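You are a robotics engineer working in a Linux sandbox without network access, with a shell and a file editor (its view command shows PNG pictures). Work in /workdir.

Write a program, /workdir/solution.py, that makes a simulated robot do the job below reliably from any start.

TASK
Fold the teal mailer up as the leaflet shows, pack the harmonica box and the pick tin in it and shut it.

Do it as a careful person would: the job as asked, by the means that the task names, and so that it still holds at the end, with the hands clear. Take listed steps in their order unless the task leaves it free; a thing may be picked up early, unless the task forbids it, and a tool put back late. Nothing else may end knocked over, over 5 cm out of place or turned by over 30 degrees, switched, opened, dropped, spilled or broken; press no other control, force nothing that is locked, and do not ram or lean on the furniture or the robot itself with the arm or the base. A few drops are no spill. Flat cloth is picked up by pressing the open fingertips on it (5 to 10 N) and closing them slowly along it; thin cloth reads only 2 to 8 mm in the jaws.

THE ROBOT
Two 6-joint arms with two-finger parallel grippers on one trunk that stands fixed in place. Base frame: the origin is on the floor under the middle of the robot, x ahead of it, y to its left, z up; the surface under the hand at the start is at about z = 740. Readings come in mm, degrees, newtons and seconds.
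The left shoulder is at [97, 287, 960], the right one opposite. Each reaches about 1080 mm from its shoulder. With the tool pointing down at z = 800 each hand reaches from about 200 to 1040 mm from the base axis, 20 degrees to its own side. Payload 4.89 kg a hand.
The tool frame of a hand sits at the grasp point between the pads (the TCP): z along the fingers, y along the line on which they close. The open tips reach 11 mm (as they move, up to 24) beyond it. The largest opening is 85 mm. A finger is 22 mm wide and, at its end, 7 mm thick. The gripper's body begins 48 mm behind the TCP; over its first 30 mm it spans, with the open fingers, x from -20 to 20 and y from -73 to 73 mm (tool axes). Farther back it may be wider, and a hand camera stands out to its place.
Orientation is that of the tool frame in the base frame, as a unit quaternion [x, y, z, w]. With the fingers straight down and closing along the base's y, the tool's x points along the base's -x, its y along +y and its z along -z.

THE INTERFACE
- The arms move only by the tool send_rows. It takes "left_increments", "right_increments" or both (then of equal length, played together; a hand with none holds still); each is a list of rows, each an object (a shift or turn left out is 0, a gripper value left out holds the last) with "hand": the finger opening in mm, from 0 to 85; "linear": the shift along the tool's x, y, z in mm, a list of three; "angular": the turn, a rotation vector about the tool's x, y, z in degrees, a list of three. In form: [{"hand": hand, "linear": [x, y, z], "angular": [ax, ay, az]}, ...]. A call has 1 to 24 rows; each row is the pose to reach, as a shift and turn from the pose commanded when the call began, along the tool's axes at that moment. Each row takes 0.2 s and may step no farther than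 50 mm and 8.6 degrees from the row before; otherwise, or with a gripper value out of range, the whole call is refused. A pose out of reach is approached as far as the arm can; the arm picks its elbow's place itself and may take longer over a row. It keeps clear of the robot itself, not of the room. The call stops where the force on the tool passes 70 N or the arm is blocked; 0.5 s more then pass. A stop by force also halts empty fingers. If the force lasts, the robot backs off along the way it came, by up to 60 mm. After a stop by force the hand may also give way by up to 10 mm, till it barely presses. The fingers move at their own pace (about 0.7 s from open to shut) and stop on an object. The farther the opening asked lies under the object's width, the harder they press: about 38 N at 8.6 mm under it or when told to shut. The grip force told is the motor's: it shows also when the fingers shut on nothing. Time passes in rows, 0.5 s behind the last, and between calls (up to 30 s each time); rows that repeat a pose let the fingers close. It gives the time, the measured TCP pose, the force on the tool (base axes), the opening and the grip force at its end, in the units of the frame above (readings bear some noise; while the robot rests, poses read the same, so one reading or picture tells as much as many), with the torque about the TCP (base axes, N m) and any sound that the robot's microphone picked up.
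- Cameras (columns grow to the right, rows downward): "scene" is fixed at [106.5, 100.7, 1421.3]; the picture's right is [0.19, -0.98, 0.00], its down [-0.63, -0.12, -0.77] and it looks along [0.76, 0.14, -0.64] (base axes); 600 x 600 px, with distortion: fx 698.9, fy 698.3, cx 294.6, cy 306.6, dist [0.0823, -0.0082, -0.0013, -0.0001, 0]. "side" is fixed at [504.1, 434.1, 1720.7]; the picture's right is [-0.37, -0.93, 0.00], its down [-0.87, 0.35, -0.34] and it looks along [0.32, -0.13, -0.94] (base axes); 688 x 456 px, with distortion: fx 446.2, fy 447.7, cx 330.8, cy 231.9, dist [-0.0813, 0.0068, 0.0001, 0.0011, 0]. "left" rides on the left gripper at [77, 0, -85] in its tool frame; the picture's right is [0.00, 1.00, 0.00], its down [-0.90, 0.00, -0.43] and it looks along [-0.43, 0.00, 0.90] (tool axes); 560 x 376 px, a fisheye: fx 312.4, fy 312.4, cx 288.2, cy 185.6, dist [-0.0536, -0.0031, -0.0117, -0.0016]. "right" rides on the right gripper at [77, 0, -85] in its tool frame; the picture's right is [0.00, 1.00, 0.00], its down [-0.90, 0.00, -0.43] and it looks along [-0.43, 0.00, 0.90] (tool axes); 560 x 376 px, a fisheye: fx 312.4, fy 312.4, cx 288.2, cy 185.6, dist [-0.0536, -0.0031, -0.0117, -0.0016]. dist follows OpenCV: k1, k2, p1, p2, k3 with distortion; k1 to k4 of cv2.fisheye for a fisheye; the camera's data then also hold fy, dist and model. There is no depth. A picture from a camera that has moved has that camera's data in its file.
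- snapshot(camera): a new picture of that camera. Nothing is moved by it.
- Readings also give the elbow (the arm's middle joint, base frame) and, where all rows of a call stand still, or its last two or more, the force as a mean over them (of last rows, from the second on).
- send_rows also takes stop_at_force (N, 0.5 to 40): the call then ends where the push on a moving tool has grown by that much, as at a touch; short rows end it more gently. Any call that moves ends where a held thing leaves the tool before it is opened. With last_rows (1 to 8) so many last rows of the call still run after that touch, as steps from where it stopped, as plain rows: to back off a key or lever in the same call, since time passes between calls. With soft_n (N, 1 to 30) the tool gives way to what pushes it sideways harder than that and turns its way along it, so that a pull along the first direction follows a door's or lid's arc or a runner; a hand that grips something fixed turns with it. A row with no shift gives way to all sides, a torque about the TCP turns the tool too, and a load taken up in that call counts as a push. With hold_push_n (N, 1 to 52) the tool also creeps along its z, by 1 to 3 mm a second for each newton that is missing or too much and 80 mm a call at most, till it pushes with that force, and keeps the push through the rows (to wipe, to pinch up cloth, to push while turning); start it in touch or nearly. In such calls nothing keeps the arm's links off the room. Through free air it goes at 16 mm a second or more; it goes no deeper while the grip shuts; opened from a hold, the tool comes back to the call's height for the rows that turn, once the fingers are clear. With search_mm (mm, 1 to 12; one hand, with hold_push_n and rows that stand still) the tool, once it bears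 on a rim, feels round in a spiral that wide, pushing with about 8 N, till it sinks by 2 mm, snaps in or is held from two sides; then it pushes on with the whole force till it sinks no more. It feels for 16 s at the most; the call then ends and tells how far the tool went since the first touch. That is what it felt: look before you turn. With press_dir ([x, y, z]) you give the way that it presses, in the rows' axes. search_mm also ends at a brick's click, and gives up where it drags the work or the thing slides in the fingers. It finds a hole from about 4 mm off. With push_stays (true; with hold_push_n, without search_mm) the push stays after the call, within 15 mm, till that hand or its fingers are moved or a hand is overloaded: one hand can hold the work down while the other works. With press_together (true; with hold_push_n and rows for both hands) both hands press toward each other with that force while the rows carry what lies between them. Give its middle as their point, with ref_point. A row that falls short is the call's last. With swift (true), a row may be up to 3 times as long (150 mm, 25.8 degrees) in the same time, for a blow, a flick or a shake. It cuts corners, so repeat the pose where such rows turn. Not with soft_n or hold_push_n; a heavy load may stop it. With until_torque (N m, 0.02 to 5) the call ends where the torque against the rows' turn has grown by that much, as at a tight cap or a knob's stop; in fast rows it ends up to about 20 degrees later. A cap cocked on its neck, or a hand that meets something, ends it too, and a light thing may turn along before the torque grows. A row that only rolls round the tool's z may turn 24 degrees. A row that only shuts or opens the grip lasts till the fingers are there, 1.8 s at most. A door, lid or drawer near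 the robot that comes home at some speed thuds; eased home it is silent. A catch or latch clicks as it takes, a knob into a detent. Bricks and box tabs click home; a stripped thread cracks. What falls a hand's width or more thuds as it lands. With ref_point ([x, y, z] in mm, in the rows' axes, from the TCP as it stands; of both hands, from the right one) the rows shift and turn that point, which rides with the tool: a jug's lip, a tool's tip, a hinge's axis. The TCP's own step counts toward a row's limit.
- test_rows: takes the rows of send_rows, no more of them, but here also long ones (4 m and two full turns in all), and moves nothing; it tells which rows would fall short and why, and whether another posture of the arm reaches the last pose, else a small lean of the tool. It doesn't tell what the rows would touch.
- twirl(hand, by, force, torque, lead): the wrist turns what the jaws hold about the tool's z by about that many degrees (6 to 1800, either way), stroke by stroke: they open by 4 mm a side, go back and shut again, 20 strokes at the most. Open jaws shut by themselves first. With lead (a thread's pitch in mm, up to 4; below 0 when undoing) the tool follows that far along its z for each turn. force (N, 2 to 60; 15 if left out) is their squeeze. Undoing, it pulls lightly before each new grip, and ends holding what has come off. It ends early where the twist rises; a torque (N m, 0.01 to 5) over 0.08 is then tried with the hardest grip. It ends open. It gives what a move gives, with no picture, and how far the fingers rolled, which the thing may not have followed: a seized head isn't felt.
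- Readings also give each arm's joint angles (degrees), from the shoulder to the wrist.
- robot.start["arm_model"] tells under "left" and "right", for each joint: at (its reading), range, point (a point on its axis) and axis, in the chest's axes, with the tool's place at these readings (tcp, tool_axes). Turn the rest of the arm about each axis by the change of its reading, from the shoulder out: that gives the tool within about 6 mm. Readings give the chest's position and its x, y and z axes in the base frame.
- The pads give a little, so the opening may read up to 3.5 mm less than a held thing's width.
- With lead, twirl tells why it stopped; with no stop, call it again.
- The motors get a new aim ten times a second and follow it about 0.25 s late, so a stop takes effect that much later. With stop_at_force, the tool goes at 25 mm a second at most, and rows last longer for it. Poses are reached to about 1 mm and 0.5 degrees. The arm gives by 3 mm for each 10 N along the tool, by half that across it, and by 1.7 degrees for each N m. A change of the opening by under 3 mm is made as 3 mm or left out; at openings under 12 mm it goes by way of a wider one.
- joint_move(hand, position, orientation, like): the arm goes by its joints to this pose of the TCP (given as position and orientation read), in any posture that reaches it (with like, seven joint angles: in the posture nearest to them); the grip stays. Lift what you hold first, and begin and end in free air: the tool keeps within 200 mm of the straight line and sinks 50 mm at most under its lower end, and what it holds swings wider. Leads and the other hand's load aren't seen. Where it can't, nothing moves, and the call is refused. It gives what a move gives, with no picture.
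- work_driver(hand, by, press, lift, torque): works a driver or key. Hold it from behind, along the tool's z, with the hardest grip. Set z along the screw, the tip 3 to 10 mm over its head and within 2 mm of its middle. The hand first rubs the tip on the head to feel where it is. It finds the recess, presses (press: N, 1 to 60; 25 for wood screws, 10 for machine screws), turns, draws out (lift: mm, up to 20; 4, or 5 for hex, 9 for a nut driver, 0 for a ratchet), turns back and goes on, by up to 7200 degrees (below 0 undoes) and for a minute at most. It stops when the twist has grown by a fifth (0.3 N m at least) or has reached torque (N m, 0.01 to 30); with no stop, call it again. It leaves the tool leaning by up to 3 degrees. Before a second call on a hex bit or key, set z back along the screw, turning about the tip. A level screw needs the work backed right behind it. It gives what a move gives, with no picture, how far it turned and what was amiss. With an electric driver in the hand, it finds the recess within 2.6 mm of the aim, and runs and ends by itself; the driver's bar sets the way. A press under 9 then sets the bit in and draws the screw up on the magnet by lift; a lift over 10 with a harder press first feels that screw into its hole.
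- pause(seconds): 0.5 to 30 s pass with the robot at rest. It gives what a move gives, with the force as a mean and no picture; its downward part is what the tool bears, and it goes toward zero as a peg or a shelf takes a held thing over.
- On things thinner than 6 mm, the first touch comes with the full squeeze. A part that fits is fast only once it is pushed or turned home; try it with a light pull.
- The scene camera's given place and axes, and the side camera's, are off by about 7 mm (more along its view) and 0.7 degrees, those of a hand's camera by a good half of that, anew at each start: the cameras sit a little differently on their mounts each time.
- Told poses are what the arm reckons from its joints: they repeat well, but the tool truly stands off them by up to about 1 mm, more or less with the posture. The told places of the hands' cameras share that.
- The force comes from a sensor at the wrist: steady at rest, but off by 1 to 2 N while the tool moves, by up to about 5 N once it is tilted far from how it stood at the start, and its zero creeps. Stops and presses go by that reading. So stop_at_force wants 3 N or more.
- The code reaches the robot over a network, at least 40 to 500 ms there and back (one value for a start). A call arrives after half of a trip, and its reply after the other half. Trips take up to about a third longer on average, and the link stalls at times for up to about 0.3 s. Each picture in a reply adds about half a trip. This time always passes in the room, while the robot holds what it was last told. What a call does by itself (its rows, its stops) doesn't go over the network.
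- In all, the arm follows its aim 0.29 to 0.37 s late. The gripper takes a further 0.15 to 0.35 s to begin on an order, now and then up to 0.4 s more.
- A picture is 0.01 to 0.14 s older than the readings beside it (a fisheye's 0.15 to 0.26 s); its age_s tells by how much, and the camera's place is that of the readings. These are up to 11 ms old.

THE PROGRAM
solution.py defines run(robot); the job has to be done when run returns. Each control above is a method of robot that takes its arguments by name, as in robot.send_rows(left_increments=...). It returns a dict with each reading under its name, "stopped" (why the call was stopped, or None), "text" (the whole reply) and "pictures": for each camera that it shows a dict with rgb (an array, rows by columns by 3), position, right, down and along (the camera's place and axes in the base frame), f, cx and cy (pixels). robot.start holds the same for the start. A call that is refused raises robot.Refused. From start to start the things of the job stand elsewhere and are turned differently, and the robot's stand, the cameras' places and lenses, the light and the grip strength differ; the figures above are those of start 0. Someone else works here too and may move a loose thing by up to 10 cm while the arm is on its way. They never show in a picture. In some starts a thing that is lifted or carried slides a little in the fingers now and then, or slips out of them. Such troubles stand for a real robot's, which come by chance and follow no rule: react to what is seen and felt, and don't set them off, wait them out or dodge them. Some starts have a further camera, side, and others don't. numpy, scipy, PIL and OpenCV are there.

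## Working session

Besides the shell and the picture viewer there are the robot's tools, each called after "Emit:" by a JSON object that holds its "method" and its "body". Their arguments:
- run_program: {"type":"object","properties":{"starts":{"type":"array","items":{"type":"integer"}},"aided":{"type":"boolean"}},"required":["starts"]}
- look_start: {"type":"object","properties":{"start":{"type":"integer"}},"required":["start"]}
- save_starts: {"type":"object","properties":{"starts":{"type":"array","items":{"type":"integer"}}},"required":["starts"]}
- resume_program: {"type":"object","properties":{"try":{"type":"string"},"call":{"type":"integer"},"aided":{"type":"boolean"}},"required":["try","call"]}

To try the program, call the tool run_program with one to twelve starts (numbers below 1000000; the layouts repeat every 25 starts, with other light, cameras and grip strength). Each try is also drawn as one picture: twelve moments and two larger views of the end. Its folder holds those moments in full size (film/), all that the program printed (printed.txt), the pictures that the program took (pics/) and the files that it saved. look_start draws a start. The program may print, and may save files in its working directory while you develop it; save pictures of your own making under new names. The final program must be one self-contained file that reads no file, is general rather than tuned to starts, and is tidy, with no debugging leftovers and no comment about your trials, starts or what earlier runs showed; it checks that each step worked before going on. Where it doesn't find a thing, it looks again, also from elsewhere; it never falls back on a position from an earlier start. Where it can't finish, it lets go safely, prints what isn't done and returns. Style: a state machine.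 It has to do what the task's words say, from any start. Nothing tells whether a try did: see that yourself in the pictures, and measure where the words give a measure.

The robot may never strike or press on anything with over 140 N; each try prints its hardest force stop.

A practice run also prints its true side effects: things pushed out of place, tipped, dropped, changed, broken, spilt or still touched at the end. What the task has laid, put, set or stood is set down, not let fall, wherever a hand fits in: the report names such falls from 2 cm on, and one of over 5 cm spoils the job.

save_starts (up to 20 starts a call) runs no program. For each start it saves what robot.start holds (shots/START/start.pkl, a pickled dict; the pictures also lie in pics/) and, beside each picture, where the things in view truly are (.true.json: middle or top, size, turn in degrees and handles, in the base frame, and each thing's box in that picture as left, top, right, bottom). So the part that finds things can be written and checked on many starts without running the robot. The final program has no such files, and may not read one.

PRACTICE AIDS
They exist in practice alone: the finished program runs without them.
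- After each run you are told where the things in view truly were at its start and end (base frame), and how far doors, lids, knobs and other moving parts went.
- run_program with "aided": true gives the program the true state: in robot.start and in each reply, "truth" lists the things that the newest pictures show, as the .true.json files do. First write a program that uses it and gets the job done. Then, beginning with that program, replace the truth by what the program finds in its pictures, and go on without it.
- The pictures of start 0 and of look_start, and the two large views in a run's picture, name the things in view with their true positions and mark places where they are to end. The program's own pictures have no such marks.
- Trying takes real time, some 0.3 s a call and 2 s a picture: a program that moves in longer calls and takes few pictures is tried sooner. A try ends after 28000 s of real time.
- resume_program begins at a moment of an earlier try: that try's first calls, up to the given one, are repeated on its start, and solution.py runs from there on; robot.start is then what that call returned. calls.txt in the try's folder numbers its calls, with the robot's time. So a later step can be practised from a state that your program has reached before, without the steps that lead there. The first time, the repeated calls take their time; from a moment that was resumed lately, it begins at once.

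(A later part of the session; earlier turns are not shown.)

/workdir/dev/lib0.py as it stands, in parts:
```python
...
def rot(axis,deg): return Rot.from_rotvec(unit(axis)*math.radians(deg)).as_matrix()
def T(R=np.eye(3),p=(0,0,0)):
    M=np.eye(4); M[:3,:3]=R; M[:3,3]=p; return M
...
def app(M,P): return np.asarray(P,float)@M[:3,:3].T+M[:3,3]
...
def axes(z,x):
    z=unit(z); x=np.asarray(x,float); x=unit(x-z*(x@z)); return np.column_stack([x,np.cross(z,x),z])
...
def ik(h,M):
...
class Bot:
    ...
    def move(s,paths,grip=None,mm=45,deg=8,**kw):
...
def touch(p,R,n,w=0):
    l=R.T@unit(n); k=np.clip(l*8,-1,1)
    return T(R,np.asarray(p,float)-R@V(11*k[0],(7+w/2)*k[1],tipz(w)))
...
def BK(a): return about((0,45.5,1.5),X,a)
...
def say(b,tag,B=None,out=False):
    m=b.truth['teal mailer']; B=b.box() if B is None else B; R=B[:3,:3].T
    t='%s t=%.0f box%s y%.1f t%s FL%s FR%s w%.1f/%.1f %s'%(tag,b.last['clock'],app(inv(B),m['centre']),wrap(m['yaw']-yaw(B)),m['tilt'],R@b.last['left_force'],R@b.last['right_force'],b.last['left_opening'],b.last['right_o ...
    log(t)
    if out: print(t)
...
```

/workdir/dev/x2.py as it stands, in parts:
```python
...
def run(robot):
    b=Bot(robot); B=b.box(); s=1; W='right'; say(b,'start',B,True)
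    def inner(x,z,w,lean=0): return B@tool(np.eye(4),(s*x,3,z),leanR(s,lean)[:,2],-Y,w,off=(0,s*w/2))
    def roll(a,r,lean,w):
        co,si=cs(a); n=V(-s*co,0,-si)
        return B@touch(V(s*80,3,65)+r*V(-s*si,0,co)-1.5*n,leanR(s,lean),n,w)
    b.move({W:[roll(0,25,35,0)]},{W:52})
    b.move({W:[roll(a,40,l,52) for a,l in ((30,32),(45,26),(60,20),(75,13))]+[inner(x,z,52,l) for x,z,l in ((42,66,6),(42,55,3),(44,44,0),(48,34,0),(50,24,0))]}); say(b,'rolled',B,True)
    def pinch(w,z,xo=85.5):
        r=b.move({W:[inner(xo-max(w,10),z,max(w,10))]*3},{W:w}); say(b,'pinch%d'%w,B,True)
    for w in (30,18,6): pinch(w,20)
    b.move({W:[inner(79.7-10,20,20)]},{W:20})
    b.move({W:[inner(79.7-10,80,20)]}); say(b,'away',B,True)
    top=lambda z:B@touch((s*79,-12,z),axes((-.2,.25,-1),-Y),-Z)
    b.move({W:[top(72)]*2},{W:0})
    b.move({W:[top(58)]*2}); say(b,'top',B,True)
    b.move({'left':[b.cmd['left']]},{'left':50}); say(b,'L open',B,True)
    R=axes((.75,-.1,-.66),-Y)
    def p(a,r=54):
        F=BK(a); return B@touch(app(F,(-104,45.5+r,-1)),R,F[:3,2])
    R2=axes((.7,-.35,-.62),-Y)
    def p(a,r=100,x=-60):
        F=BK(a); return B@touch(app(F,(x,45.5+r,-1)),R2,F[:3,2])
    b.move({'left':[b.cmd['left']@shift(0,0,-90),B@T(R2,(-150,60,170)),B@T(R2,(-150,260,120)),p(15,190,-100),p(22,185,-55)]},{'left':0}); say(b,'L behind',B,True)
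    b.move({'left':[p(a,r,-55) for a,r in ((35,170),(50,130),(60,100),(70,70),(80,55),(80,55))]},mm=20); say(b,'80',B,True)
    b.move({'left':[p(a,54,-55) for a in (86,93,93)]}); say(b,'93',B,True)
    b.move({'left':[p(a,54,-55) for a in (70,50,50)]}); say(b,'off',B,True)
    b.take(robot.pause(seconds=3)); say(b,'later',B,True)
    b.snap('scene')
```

View /workdir/tmp/a.png

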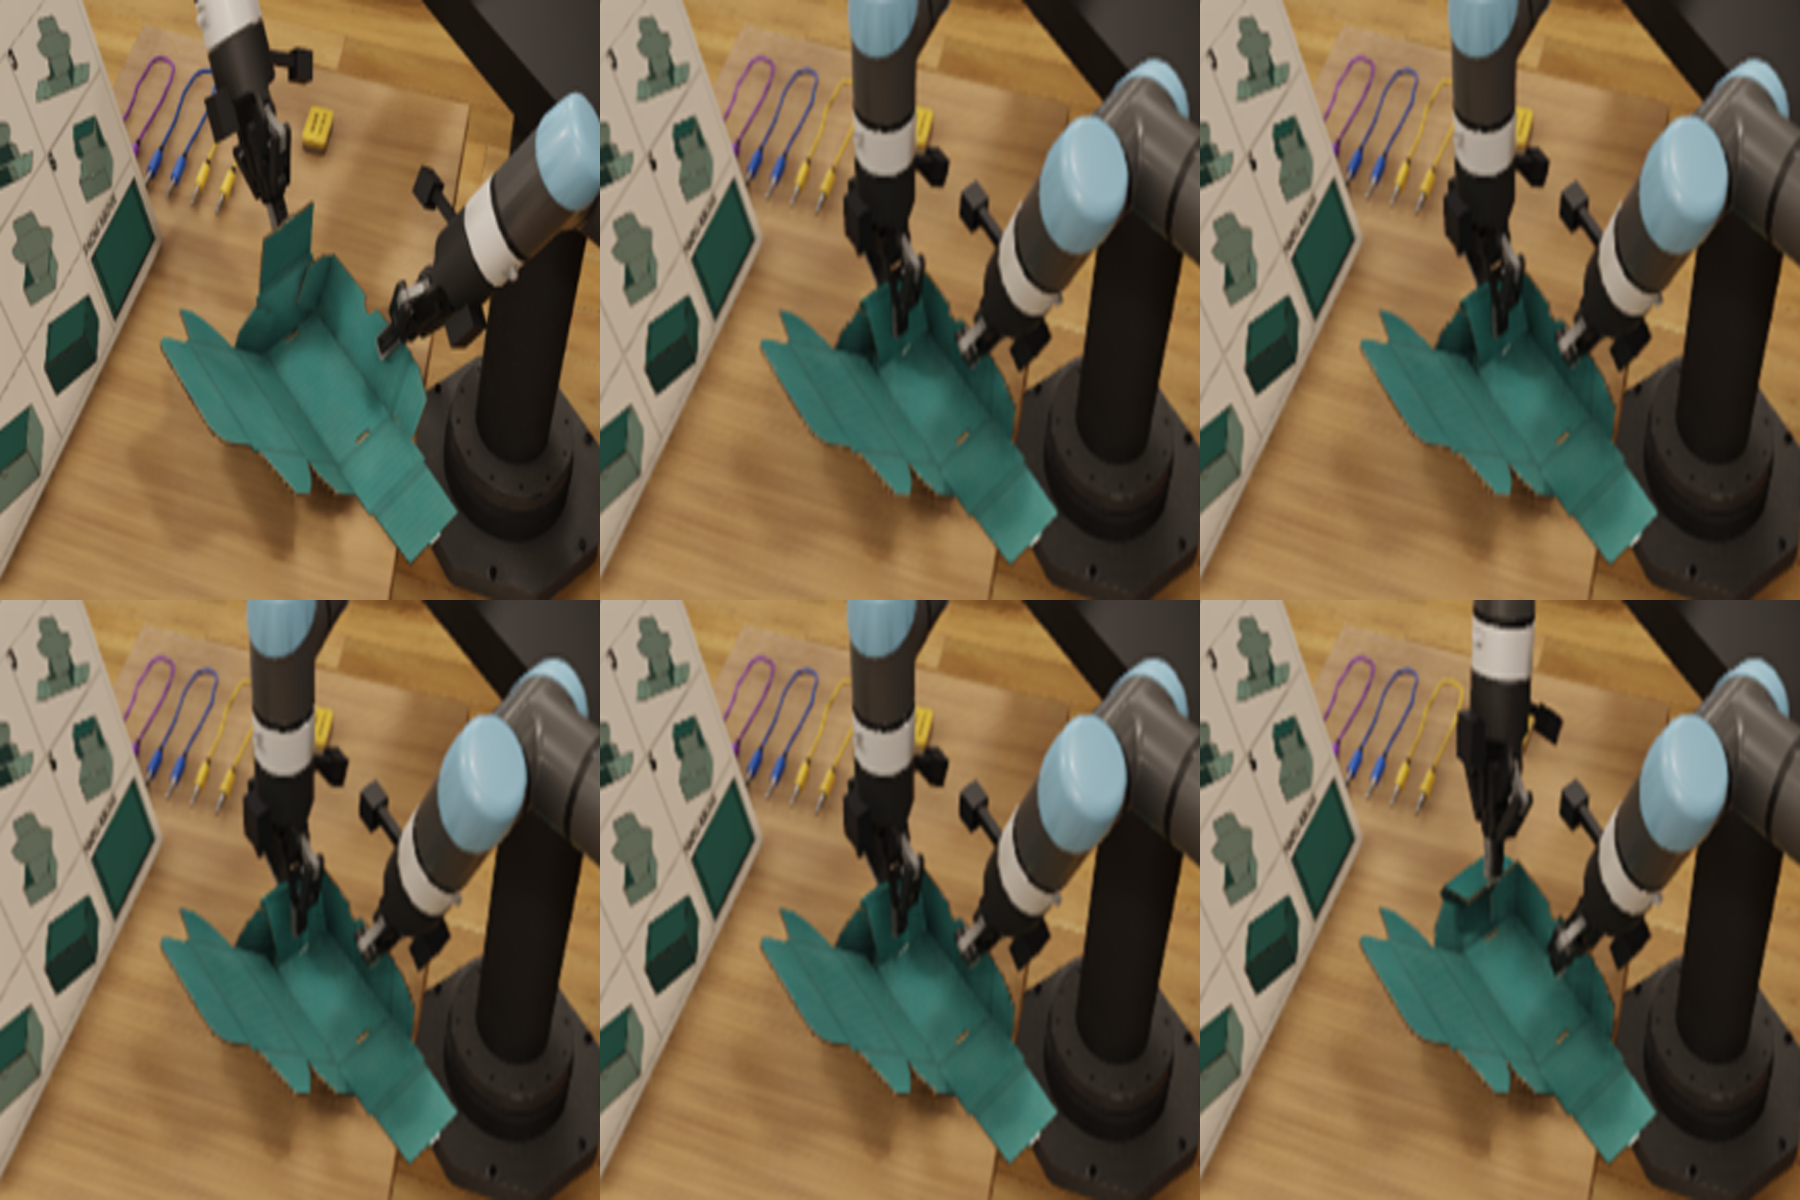

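```bash
cd /workdir/dev && python3 - <<'E'
s=open('x2.py').read()
s=s.replace("b.move({W:[roll(0,25,35,0)]},{W:52})","b.move({W:[roll(0,25,35,0)]*4},{W:56})")
s=s.replace("[roll(a,40,l,52) for a,l in ((30,32),(45,26),(60,20),(75,13))]+[inner(x,z,52,l) for x,z,l in ((42,66,6),","[inner(x,z,56,l) for x,z,l in ((66,97,30),(57,92,25),(50,84,19),(45,76,12),(42,66,6),")
s=s.replace("R2=axes((.7,-.35,-.62),-Y)","R2=axes((.8,-.05,-.55),-Y)")
s=s.replace("B@T(R2,(-150,60,170)),B@T(R2,(-150,260,120)),p(15,190,-100),p(22,185,-55)","B@T(R2,(-190,60,170)),p(22,185,-170),p(26,180,-55)")
s=s.replace("((35,170),(50,130),(60,100),(70,70),(80,55),(80,55))","((38,180),(50,178),(62,175),(75,170),(85,170),(85,170))")
s=s.replace("    b.move({'left':[p(a,54,-55) for a in (86,93,93)]}); say(b,'93',B,True)\n    b.move({'left':[p(a,54,-55) for a in (70,50,50)]}); say(b,'off',B,True)\n",
"""    for top in (93,100,108):
        b.move({'left':[p(a,170,-55) for a in (80,top-4,top,top)]},mm=25); say(b,top,B,True)
        b.move({'left':[p(a,170,-55) for a in (80,65,55,55)]}); say(b,'off',B,True)
""")
open('x2.py','w').write(s)
E
cat lib0.py x2.py > ../solution.py; python3 - <<'E'
from lib0 import *
B=T(rot(Z,-82),(647,240,740)); R2=axes((.8,-.05,-.55),-Y)
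for a,r,x in ((22,185,-170),(26,180,-55),(60,175,-55),(108,170,-55)):
    F=BK(a); print(ik('left',B@touch(app(F,(x,45.5+r,-1)),R2,F[:3,2]))[:2])
E
```

```text
(array([-27. ,  58.6,  58.6,  88. ,  40.4, -34.2]), 104.37840609897717)
(array([-19.1,  55.4,  66.1, 101.2,  37.1, -22.8]), 131.76699656022754)
(array([-20.2,  40.9,  81.1, 100.4,  37.5, -24.5]), 195.8766500787391)
(array([-22.4,  23.2, 106.4, 105.3,  38.4, -27.8]), 326.83996311477154)
```

Emit:
{"method": "resume_program", "body": {"try": "009_start2", "call": 31, "aided": true}}

```text
start 2: the program ran to its end; ended at 100 s after 20 calls; force stops 0; side effects: none; picture: runs/014_start2/film.png
truly, at the start (base frame, mm): teal mailer middle [767.0, 331.0, 741.0], turned -128.0 degrees; harmonica box middle [1040.0, 521.0, 750.0], turned 9.0 degrees; teal mailer inside top [770.0, 329.0, 743.0], turned -128.0 degrees; pick tin middle [592.0, 90.0, 748.0], turned 23.0 degrees; yellow patch plug middle [654.0, -68.0, 747.0], turned -43.0 degrees; yellow patch plug middle [682.0, -96.0, 747.0], turned -43.0 degrees; yellow patch lead middle [581.0, -169.0, 743.0]; blue patch plug middle [710.0, -124.0, 747.0], turned -43.0 degrees; teal mailer right inner wall middle [655.0, 189.0, 741.0], turned to -0.0 degrees (shut 90.0, open 0.0); blue patch plug middle [739.0, -152.0, 747.0], turned -43.0 degrees; blue patch lead middle [637.0, -225.0, 743.0]; teal mailer right wall top middle [676.0, 215.0, 741.0], turned to -0.0 degrees (shut 90.0, open 0.0); purple patch plug middle [767.0, -181.0, 747.0], turned -43.0 degrees; teal mailer right outer wall middle [697.0, 242.0, 741.0], turned to -0.0 degrees (shut 90.0, open 0.0); teal mailer right front ear middle [647.0, 299.0, 741.0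], turned to -0.0 degrees (shut 90.0, open 0.0); teal mailer right back ear middle [764.0, 207.0, 741.0], turned to 0.0 degrees (shut 90.0, open 0.0)
truly, at the end (base frame, mm): teal mailer middle [564.0, 175.0, 742.0], turned -47.0 degrees; harmonica box middle [1040.0, 521.0, 750.0], turned 9.0 degrees; teal mailer inside top [567.0, 177.0, 743.0], turned -47.0 degrees; pick tin middle [477.0, -81.0, 748.0], turned 45.0 degrees; teal mailer right lid wing middle [695.0, 169.0, 835.0], turned to 0.1 degrees (shut 90.0, open 0.0); teal mailer right back ear middle [648.0, 144.0, 776.0], turned to 89.1 degrees (shut 90.0, open 0.0); teal mailer right wall top middle [618.0, 116.0, 803.0], turned to 83.4 degrees (shut 90.0, open 0.0); teal mailer right inner wall middle [616.0, 119.0, 774.0], turned to 95.9 degrees (shut 90.0, open 0.0); teal mailer lid middle [631.0, 238.0, 835.0], turned to 1.1 degrees (shut 90.0, open 0.0); teal mailer right outer wall middle [621.0, 114.0, 772.0], turned to 89.5 degrees (shut 90.0, open 0.0); teal mailer back wall middle [607.0, 215.0, 769.0], turned to 62.9 degrees (shut 90.0, open 0.0); teal mailer right front ear middle [599.0, 98.0, 771.0], turned to 89.3 degrees (shut 90.0, open 0.0); teal mailer tuck flap middle [654.0, 259.0, 899.0], turned to 0.4 degrees (shut 90.0, open 0.0); teal mailer front wall middle [530.0, 143.0, 772.0], turned to 89.3 degrees (shut 90.0, open 0.0); teal mailer left lid wing middle [567.0, 306.0, 835.0], turned to 0.6 degrees (shut 90.0, open 0.0); teal mailer left back ear middle [539.0, 287.0, 767.0], turned to 0.7 degrees (shut 90.0, open 0.0)
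truly, parts that move: teal mailer right inner wall turns from 90 (shut) to 0 (open) degrees: -0 at the start, -0 to 108.9 on the way, 95.9 at the end; teal mailer right wall top turns from 90 (shut) to 0 (open) degrees: -0 at the start, -0 to 99.6 on the way, 83.4 at the end; teal mailer right outer wall turns from 90 (shut) to 0 (open) degrees: -0 at the start, -0 to 90.4 on the way, 89.5 at the end; teal mailer right front ear turns from 90 (shut) to 0 (open) degrees: -0 at the start, -0 to 89.9 on the way, 89.3 at the end; teal mailer right back ear turns from 90 (shut) to 0 (open) degrees: 0 at the start, 0 to 89.9 on the way, 89.1 at the end; teal mailer front wall turns from 90 (shut) to 0 (open) degrees: 88.9 at the start, 88.9 to 89.3 on the way, 89.3 at the end; teal mailer left front ear turns from 90 (shut) to 0 (open) degrees: 0.2 at the start, 0.2 to 0.2 on the way, 0.2 at the end; teal mailer left outer wall turns from 90 (shut) to 0 (open) degrees: 0.2 at the start, 0.1 to 0.4 on the way, 0.1 at the end
start t=60 box[0. 0. 1.] y0.0 t0 FL[-0.   0.4  3.5] FR[0.7 0.9 0.5] w2.9/0.0 bw=38 fw=89 lbe=1 rbe=85 rfe=89 riw=6 row=85 rwt2=7
rolled t=64 box[-1.   0.1  1. ] y0.0 t0 FL[-0.3 -0.2  4.4] FR[-1.  -1.1  1.5] w2.9/56.9 bw=38 fw=89 lbe=1 rbe=89 rfe=89 riw=45 row=90 rwt2=100
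pinch30 t=66 box[-0.1 -1.   1. ] y0.0 t0 FL[ 0.6 -1.   5. ] FR[-2.  -0.3  0. ] w3.1/30.0 bw=38 fw=89 lbe=1 rbe=89 rfe=89 riw=54 row=90 rwt2=99
pinch18 t=67 box[ 0.9 -1.1  1. ] y0.0 t0 FL[ 2.5 -0.8  5.1] FR[-4.7 -0.5  0. ] w3.1/21.1 bw=38 fw=89 lbe=1 rbe=88 rfe=89 riw=76 row=89 rwt2=89
pinch6 t=68 box[-0.1 -1.   1. ] y0.0 t0 FL[ 1.5 -0.3  4.4] FR[-1.1 -1.3  2.4] w3.1/9.1 bw=38 fw=89 lbe=1 rbe=89 rfe=89 riw=109 row=90 rwt2=71
away t=71 box[-0.1 -1.   1. ] y0.0 t0 FL[ 0.3 -0.6  4.8] FR[-0.4 -0.6 -0.3] w3.1/19.7 bw=38 fw=89 lbe=1 rbe=89 rfe=89 riw=100 row=90 rwt2=79
HEARD click
top t=73 box[-0.1 -1.   1. ] y0.0 t0 FL[ 0.9 -0.4  5. ] FR[-4.2 -0.   5.3] w3.1/0.0 bw=38 fw=89 lbe=1 rbe=89 rfe=89 riw=98 row=90 rwt2=81
L open t=75 box[ 2.8 -1.4  1. ] y0.0 t0 FL[ 0.1 -0.8  0.3] FR[-0.7 -0.8  2.7] w49.7/0.0 bw=38 fw=89 lbe=1 rbe=89 rfe=89 riw=97 row=90 rwt2=82
L behind t=81 box[ 2.8 -1.4  1. ] y1.0 t0 FL[ 0.6 -1.1  0.3] FR[ 0.1 -1.   3.2] w0.0/0.0 bw=38 fw=89 lbe=1 llw=1 rbe=89 rfe=89 riw=96 row=90 rwt2=83
80 t=85 box[ 20.9 -45.3   2. ] y18.0 t0 FL[ 1.3 -0.3  0.3] FR[-0.4 -0.   0.6] w0.0/0.0 bw=63 fw=89 lbe=1 llw=1 l=2 rbe=89 rfe=89 riw=96 row=90 rwt2=83
93 t=86 box[ 27.7 -61.5   3. ] y22.0 t2 FL[1.  0.2 0.2] FR[-0.5  0.2  0.2] w0.0/0.0 bw=63 fw=89 lbe=1 llw=1 l=1 rbe=89 rfe=89 riw=96 row=90 rwt2=83
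off t=88 box[ 27.7 -61.5   2. ] y22.0 t0 FL[ 0.8 -1.1 -0.3] FR[-0.3  0.   0.6] w0.0/0.0 bw=63 fw=89 lbe=1 llw=1 l=1 rbe=89 rfe=89 riw=96 row=90 rwt2=83
100 t=90 box[ 37.2 -80.    3. ] y26.0 t2 FL[-0.1 -0.9  0.3] FR[-0.6 -0.1  0.5] w0.0/0.0 bw=63 fw=89 lbe=1 llw=1 l=1 rbe=89 rfe=89 riw=96 row=90 rwt2=83
off t=92 box[ 37.2 -80.    2. ] y26.0 t0 FL[ 0.6 -1.7  0.3] FR[-0.7 -0.2  0.4] w0.0/0.0 bw=63 fw=89 lbe=1 llw=1 l=1 rbe=89 rfe=89 riw=96 row=90 rwt2=83
108 t=94 box[ 52.5 -93.2   2. ] y35.0 t0 FL[ 0.9 -0.7 -0.2] FR[-0.2 -0.1  0.4] w0.0/0.0 bw=63 fw=89 lbe=1 llw=1 l=1 rbe=89 rfe=89 riw=96 row=90 rwt2=83
off t=96 box[ 52.5 -93.2   2. ] y35.0 t0 FL[ 0.1 -1.2  0. ] FR[-0.5 -0.1  0.1] w0.0/0.0 bw=63 fw=89 lbe=1 llw=1 l=1 rbe=89 rfe=89 riw=96 row=90 rwt2=83
later t=99 box[ 52.5 -93.2   2. ] y35.0 t0 FL[-0.3 -1.2 -0.6] FR[-0.2 -0.1  0. ] w0.0/0.0 bw=63 fw=89 lbe=1 llw=1 l=1 rbe=89 rfe=89 riw=96 row=90 rwt2=83
```

```bash
cd /workdir; ls; ls dev tmp runs
```

```text
dev
pics
runs
shots
solution.py
start0
tmp
dev:
chk.py
e1.py
e2.py
e3.py
e4.py
lib0.py
mock.py
model.py
x1.py
x2.py

runs:
003_start0
004_start0
004_start25
004_start50
005_start0
005_start25
005_start50
006_start0
006_start25
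006_start50
007_start25
008_start0
008_start13
008_start25
008_start50
009_start0
009_start2
009_start25
010_start2
011_start2
012_start2
013_start2
014_start2

tmp:
a.png
edge.py
fitblk.py
log.pkl
m0.png
m1.png
m2.png
o2.py
o3.py
ortho.py
parts.py
summ.py
```

```bash
cd /workdir; cat dev/lib0.py
```

```text
import math, time, pickle
import numpy as np, cv2
from scipy.spatial.transform import Rotation as Rot
np.set_printoptions(precision=1,suppress=True,linewidth=200)
HANDS=('left','right')
Z=np.array([0,0,1.])
def V(*a): return np.array(a,float)
def unit(v):
    v=np.asarray(v,float); return v/np.linalg.norm(v)
def rot(axis,deg): return Rot.from_rotvec(unit(axis)*math.radians(deg)).as_matrix()
def T(R=np.eye(3),p=(0,0,0)):
    M=np.eye(4); M[:3,:3]=R; M[:3,3]=p; return M
def inv(M): return T(M[:3,:3].T,-M[:3,:3].T@M[:3,3])
def app(M,P): return np.asarray(P,float)@M[:3,:3].T+M[:3,3]
def rotvec(R): return np.degrees(Rot.from_matrix(R).as_rotvec())
def axes(z,x):
    z=unit(z); x=np.asarray(x,float); x=unit(x-z*(x@z)); return np.column_stack([x,np.cross(z,x),z])
def blend(A,B,t):
    return T(A[:3,:3]@Rot.from_rotvec(t*Rot.from_matrix(A[:3,:3].T@B[:3,:3]).as_rotvec()).as_matrix(),A[:3,3]*(1-t)+B[:3,3]*t)
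def tipz(w): return -32.8+math.sqrt(57.5**2-(w/2-5.7)**2)
def project(p,P):
    d=np.asarray(P,float)-p['position']
    x=d@p['right'];y=d@p['down'];z=d@p['along']
    k=p['dist']
    if p['model']=='fisheye':
        r=np.hypot(x,y)+1e-9; t=np.arctan2(r,z); t2=t*t
        td=t*(1+k[0]*t2+k[1]*t2**2+k[2]*t2**3+k[3]*t2**4)
        u=x/r*td;v=y/r*td
    else:
        a=x/z;b=y/z;r2=a*a+b*b;f=1+k[0]*r2+k[1]*r2**2+k[4]*r2**3
        u=a*f+2*k[2]*a*b+k[3]*(r2+2*a*a); v=b*f+k[2]*(r2+2*b*b)+2*k[3]*a*b
    return np.stack([p['f']*u+p['cx'],p['fy']*v+p['cy']],-1)
LIM=np.array([[-170,170],[-95,112],[2,164],[-66,273],[-170,170],[-175,175]],float)
def ik(h,M):
    s=1 if h=='left' else -1
    base=V(60,420*s,960); zt=M[:3,2]; W=M[:3,3]-242*zt-base
    phi=math.atan2(W[1],W[0])+s*math.asin(min(1,134/math.hypot(W[0],W[1])))
    e=V(math.cos(phi),math.sin(phi),0); n=V(-e[1],e[0],0)
    sd=zt@n; a5=np.cross(unit(zt-sd*n),n); W1=W-100*a5
    re,rz=W1@e,W1[2]; d=math.hypot(re,rz)
    q4=math.acos(np.clip((d*d-425**2-392**2)/(2*425*392),-1,1))
    q2=math.atan2(re,rz)-math.atan2(392*math.sin(q4),425+392*math.cos(q4))
    th=math.atan2(a5@e,a5[2])
    if th<-math.pi/2: th+=2*math.pi
    q7=-s*math.atan2(np.cross(-a5,M[:3,0])@zt,-a5@M[:3,0])
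    q=np.degrees([-s*phi,q2,q4,math.pi/2+q2+q4-th,math.pi/2+s*math.asin(sd),q7])
    sh=base-138*s*n; e1=sh+425*(math.sin(q2)*e+math.cos(q2)*Z); e2=e1+131*s*n
    w0=e2+392*(math.sin(q2+q4)*e+math.cos(q2+q4)*Z); w1=w0-127*s*n
    return q,817-d,[sh,e1,e2,w0,w1,w1+100*a5]
class Bot:
    def __init__(s,robot):
        s.r=robot; s.last=robot.start; s.truth={}
        s.cmd={h:s.pose(h) for h in HANDS}
        s.take(robot.start); s.n=0
    def pose(s,h):
        return T(Rot.from_quat(s.last[h+'_orientation']).as_matrix(),s.last[h+'_position'])
    def take(s,r):
        s.last={**s.last,**r}
        tr=r.get('truth')
        if r.get('heard'): print('HEARD',r['heard']); log('HEARD',r['heard'])
        if tr:
            if isinstance(tr,dict): tr=tr.get('things',[])
            s.fresh={t['name']:t for t in tr}
            s.truth.update(s.fresh)
        return r
    def angles(s):
        return {n[12:]:t['now'] for n,t in s.fresh.items() if 'now' in t and abs(t['now'])>0.4}
    def box(s):
        m=s.truth['teal mailer']; return T(rot(Z,m['yaw']),(m['centre'][0],m['centre'][1],740))
    def snap(s,c):
        r=s.take(s.r.snapshot(camera=c)); return r['pictures'][c]
    def move(s,paths,grip=None,mm=45,deg=8,**kw):
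        grip=grip or {}
        n=max(len(v) for v in paths.values())
        paths={h:[s.cmd[h]]+list(v)+[v[-1]]*(n-len(v)) for h,v in paths.items()}
        rows={h:[] for h in paths}
        for i in range(n):
            k=1
            for h,v in paths.items():
                D=inv(v[i])@v[i+1]
                k=max(k,math.ceil(np.linalg.norm(D[:3,3])/mm),math.ceil(np.linalg.norm(rotvec(D[:3,:3]))/deg))
            for h,v in paths.items():
                rows[h]+=[blend(v[i],v[i+1],(j+1)/k) for j in range(k)]
        N=len(next(iter(rows.values())))
        for h in rows:
            for M in rows[h]:
                q,sl,_=ik(h,M)
                if sl<3 or (q<LIM[:,0]).any() or (q>LIM[:,1]).any(): print('IK?',h,q,sl); break
        for a in range(0,N,24):
            args={}
            for h in rows:
                out=[]
                for M in rows[h][a:a+24]:
                    D=inv(s.cmd[h])@M
                    row={'linear':[float(x) for x in D[:3,3]],'angular':[float(x) for x in rotvec(D[:3,:3])]}
                    if h in grip and a==0: row['hand']=float(grip[h])
                    out.append(row)
                args[h+'_increments']=out
            r=s.take(s.r.send_rows(**args,**kw))
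            for h in rows: s.cmd[h]=rows[h][a:a+24][-1]
            short=[k for k in r if 'out of reach' in k]
            if r['stopped'] or short:
                print('stopped:',(r['stopped'] or '')[:70],[r[k] for k in short])
                for h in rows: s.cmd[h]=s.pose(h)
                return r
        return r
    def rep(s,tag,h):
        B=s.box(); P=inv(B)@s.pose(h); C=inv(B)@s.cmd[h]
        print(tag,h,'t=%.1f'%s.last['clock'],'pos',P[:3,3],'err',P[:3,3]-C[:3,3],'F',B[:3,:3].T@s.last[h+'_force'],'w',s.last[h+'_opening'],s.angles())
def tool(B,tip,z,x,w=0,off=(0,0)):
    R=axes(z,x); return B@T(R,np.asarray(tip,float)-R@V(off[0],off[1],tipz(w)))
def cs(a): return math.cos(math.radians(a)),math.sin(math.radians(a))
def poke(B,p,z,x,d,w=0):
    R=axes(z,x); l=R.T@unit(d)
    off=(11*np.clip(l[0]*8,-1,1),(7+w/2)*np.clip(l[1]*8,-1,1))
    return tool(B,p,z,x,w,off)
X=V(1,0,0); Y=V(0,1,0)
TB=T(rot(Z,-135),(0,0,740))
def about(c,axis,deg):
    R=rot(axis,deg); c=np.asarray(c,float); return T(R,c-R@c)
def shift(*p): return T(np.eye(3),p)
def steps(a,b,d):
    return np.linspace(a,b,max(1,math.ceil(abs(b-a)/d))+1)[1:]
def yaw(M): return math.degrees(math.atan2(M[1,0],M[0,0]))
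def wrap(a): return (a+180)%360-180
def down(p,a,w=0): return tool(np.eye(4),p,-Z,rot(Z,a)@X,w)
def touch(p,R,n,w=0):
    l=R.T@unit(n); k=np.clip(l*8,-1,1)
    return T(R,np.asarray(p,float)-R@V(11*k[0],(7+w/2)*k[1],tipz(w)))
def FR(a): return about((0,-45.5,1.5),-X,a)
def BK(a): return about((0,45.5,1.5),X,a)
LOG=[]
def log(*a):
    open('log.txt','a').write(' '.join(str(x) for x in a)+'\n')
def short(b):
    return ' '.join('%s=%.0f'%(''.join(w[0] for w in k.split())+('2' if 'top' in k else ''),v) for k,v in sorted(b.angles().items()))
def say(b,tag,B=None,out=False):
    m=b.truth['teal mailer']; B=b.box() if B is None else B; R=B[:3,:3].T
    t='%s t=%.0f box%s y%.1f t%s FL%s FR%s w%.1f/%.1f %s'%(tag,b.last['clock'],app(inv(B),m['centre']),wrap(m['yaw']-yaw(B)),m['tilt'],R@b.last['left_force'],R@b.last['right_force'],b.last['left_opening'],b.last['right_opening'],short(b))
    log(t)
    if out: print(t)
def prepare(b,D=58,U=560):
    edge=round(min((t['centre'][0]-t['centre'][1])/2**.5 for t in b.r.start['truth'] if t['name']=='yellow patch plug')-347)
    b.edge=edge
    tin=b.truth['pick tin']; a=wrap(tin['yaw']-200); a=200+(a+90)%180-90
    c=V(*tin['centre'][:2],743); park=app(TB,(-280,edge+230,3))
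    G=lambda p,a,z:down(p+z*Z,a,39)
    B=b.box(); goal=TB@shift(-U,edge+D,0); turn=wrap(yaw(goal)-yaw(B))
    P=lambda B,z:B@down((0,50,3+z),180+turn/2-yaw(goal),85)
    b.move({'right':[G(c,a,70),G(c,a,0),G(c,a,0)],'left':[P(B,150)]},{'right':70,'left':85})
    b.move({'right':[G(c,a,0)]*2},{'right':33})
    b.move({'right':[G(c,a,30),G(park,225,30),G(park,225,5),G(park,225,0),G(park,225,0)]})
    b.move({'right':[G(park,225,0)]},{'right':60})
    b.move({'right':[G(park,225,160)],'left':[P(B,10)]})
    def at(p,a): return T(rot(Z,a),app(TB,(p[0],edge+p[1],0)))@shift(0,-50,0)
    mid=(-U-35,D+40)
    b.move({'left':[P(B,0),P(B,-6),P(B,-6)]}); say(b,'press')
    b.move({'left':[P(at(mid,yaw(B)),-6),P(at(mid,yaw(goal)),-6),P(goal,-6),P(goal,-6),P(goal,60)]},mm=25,deg=6); say(b,'dragged',goal,True)
```

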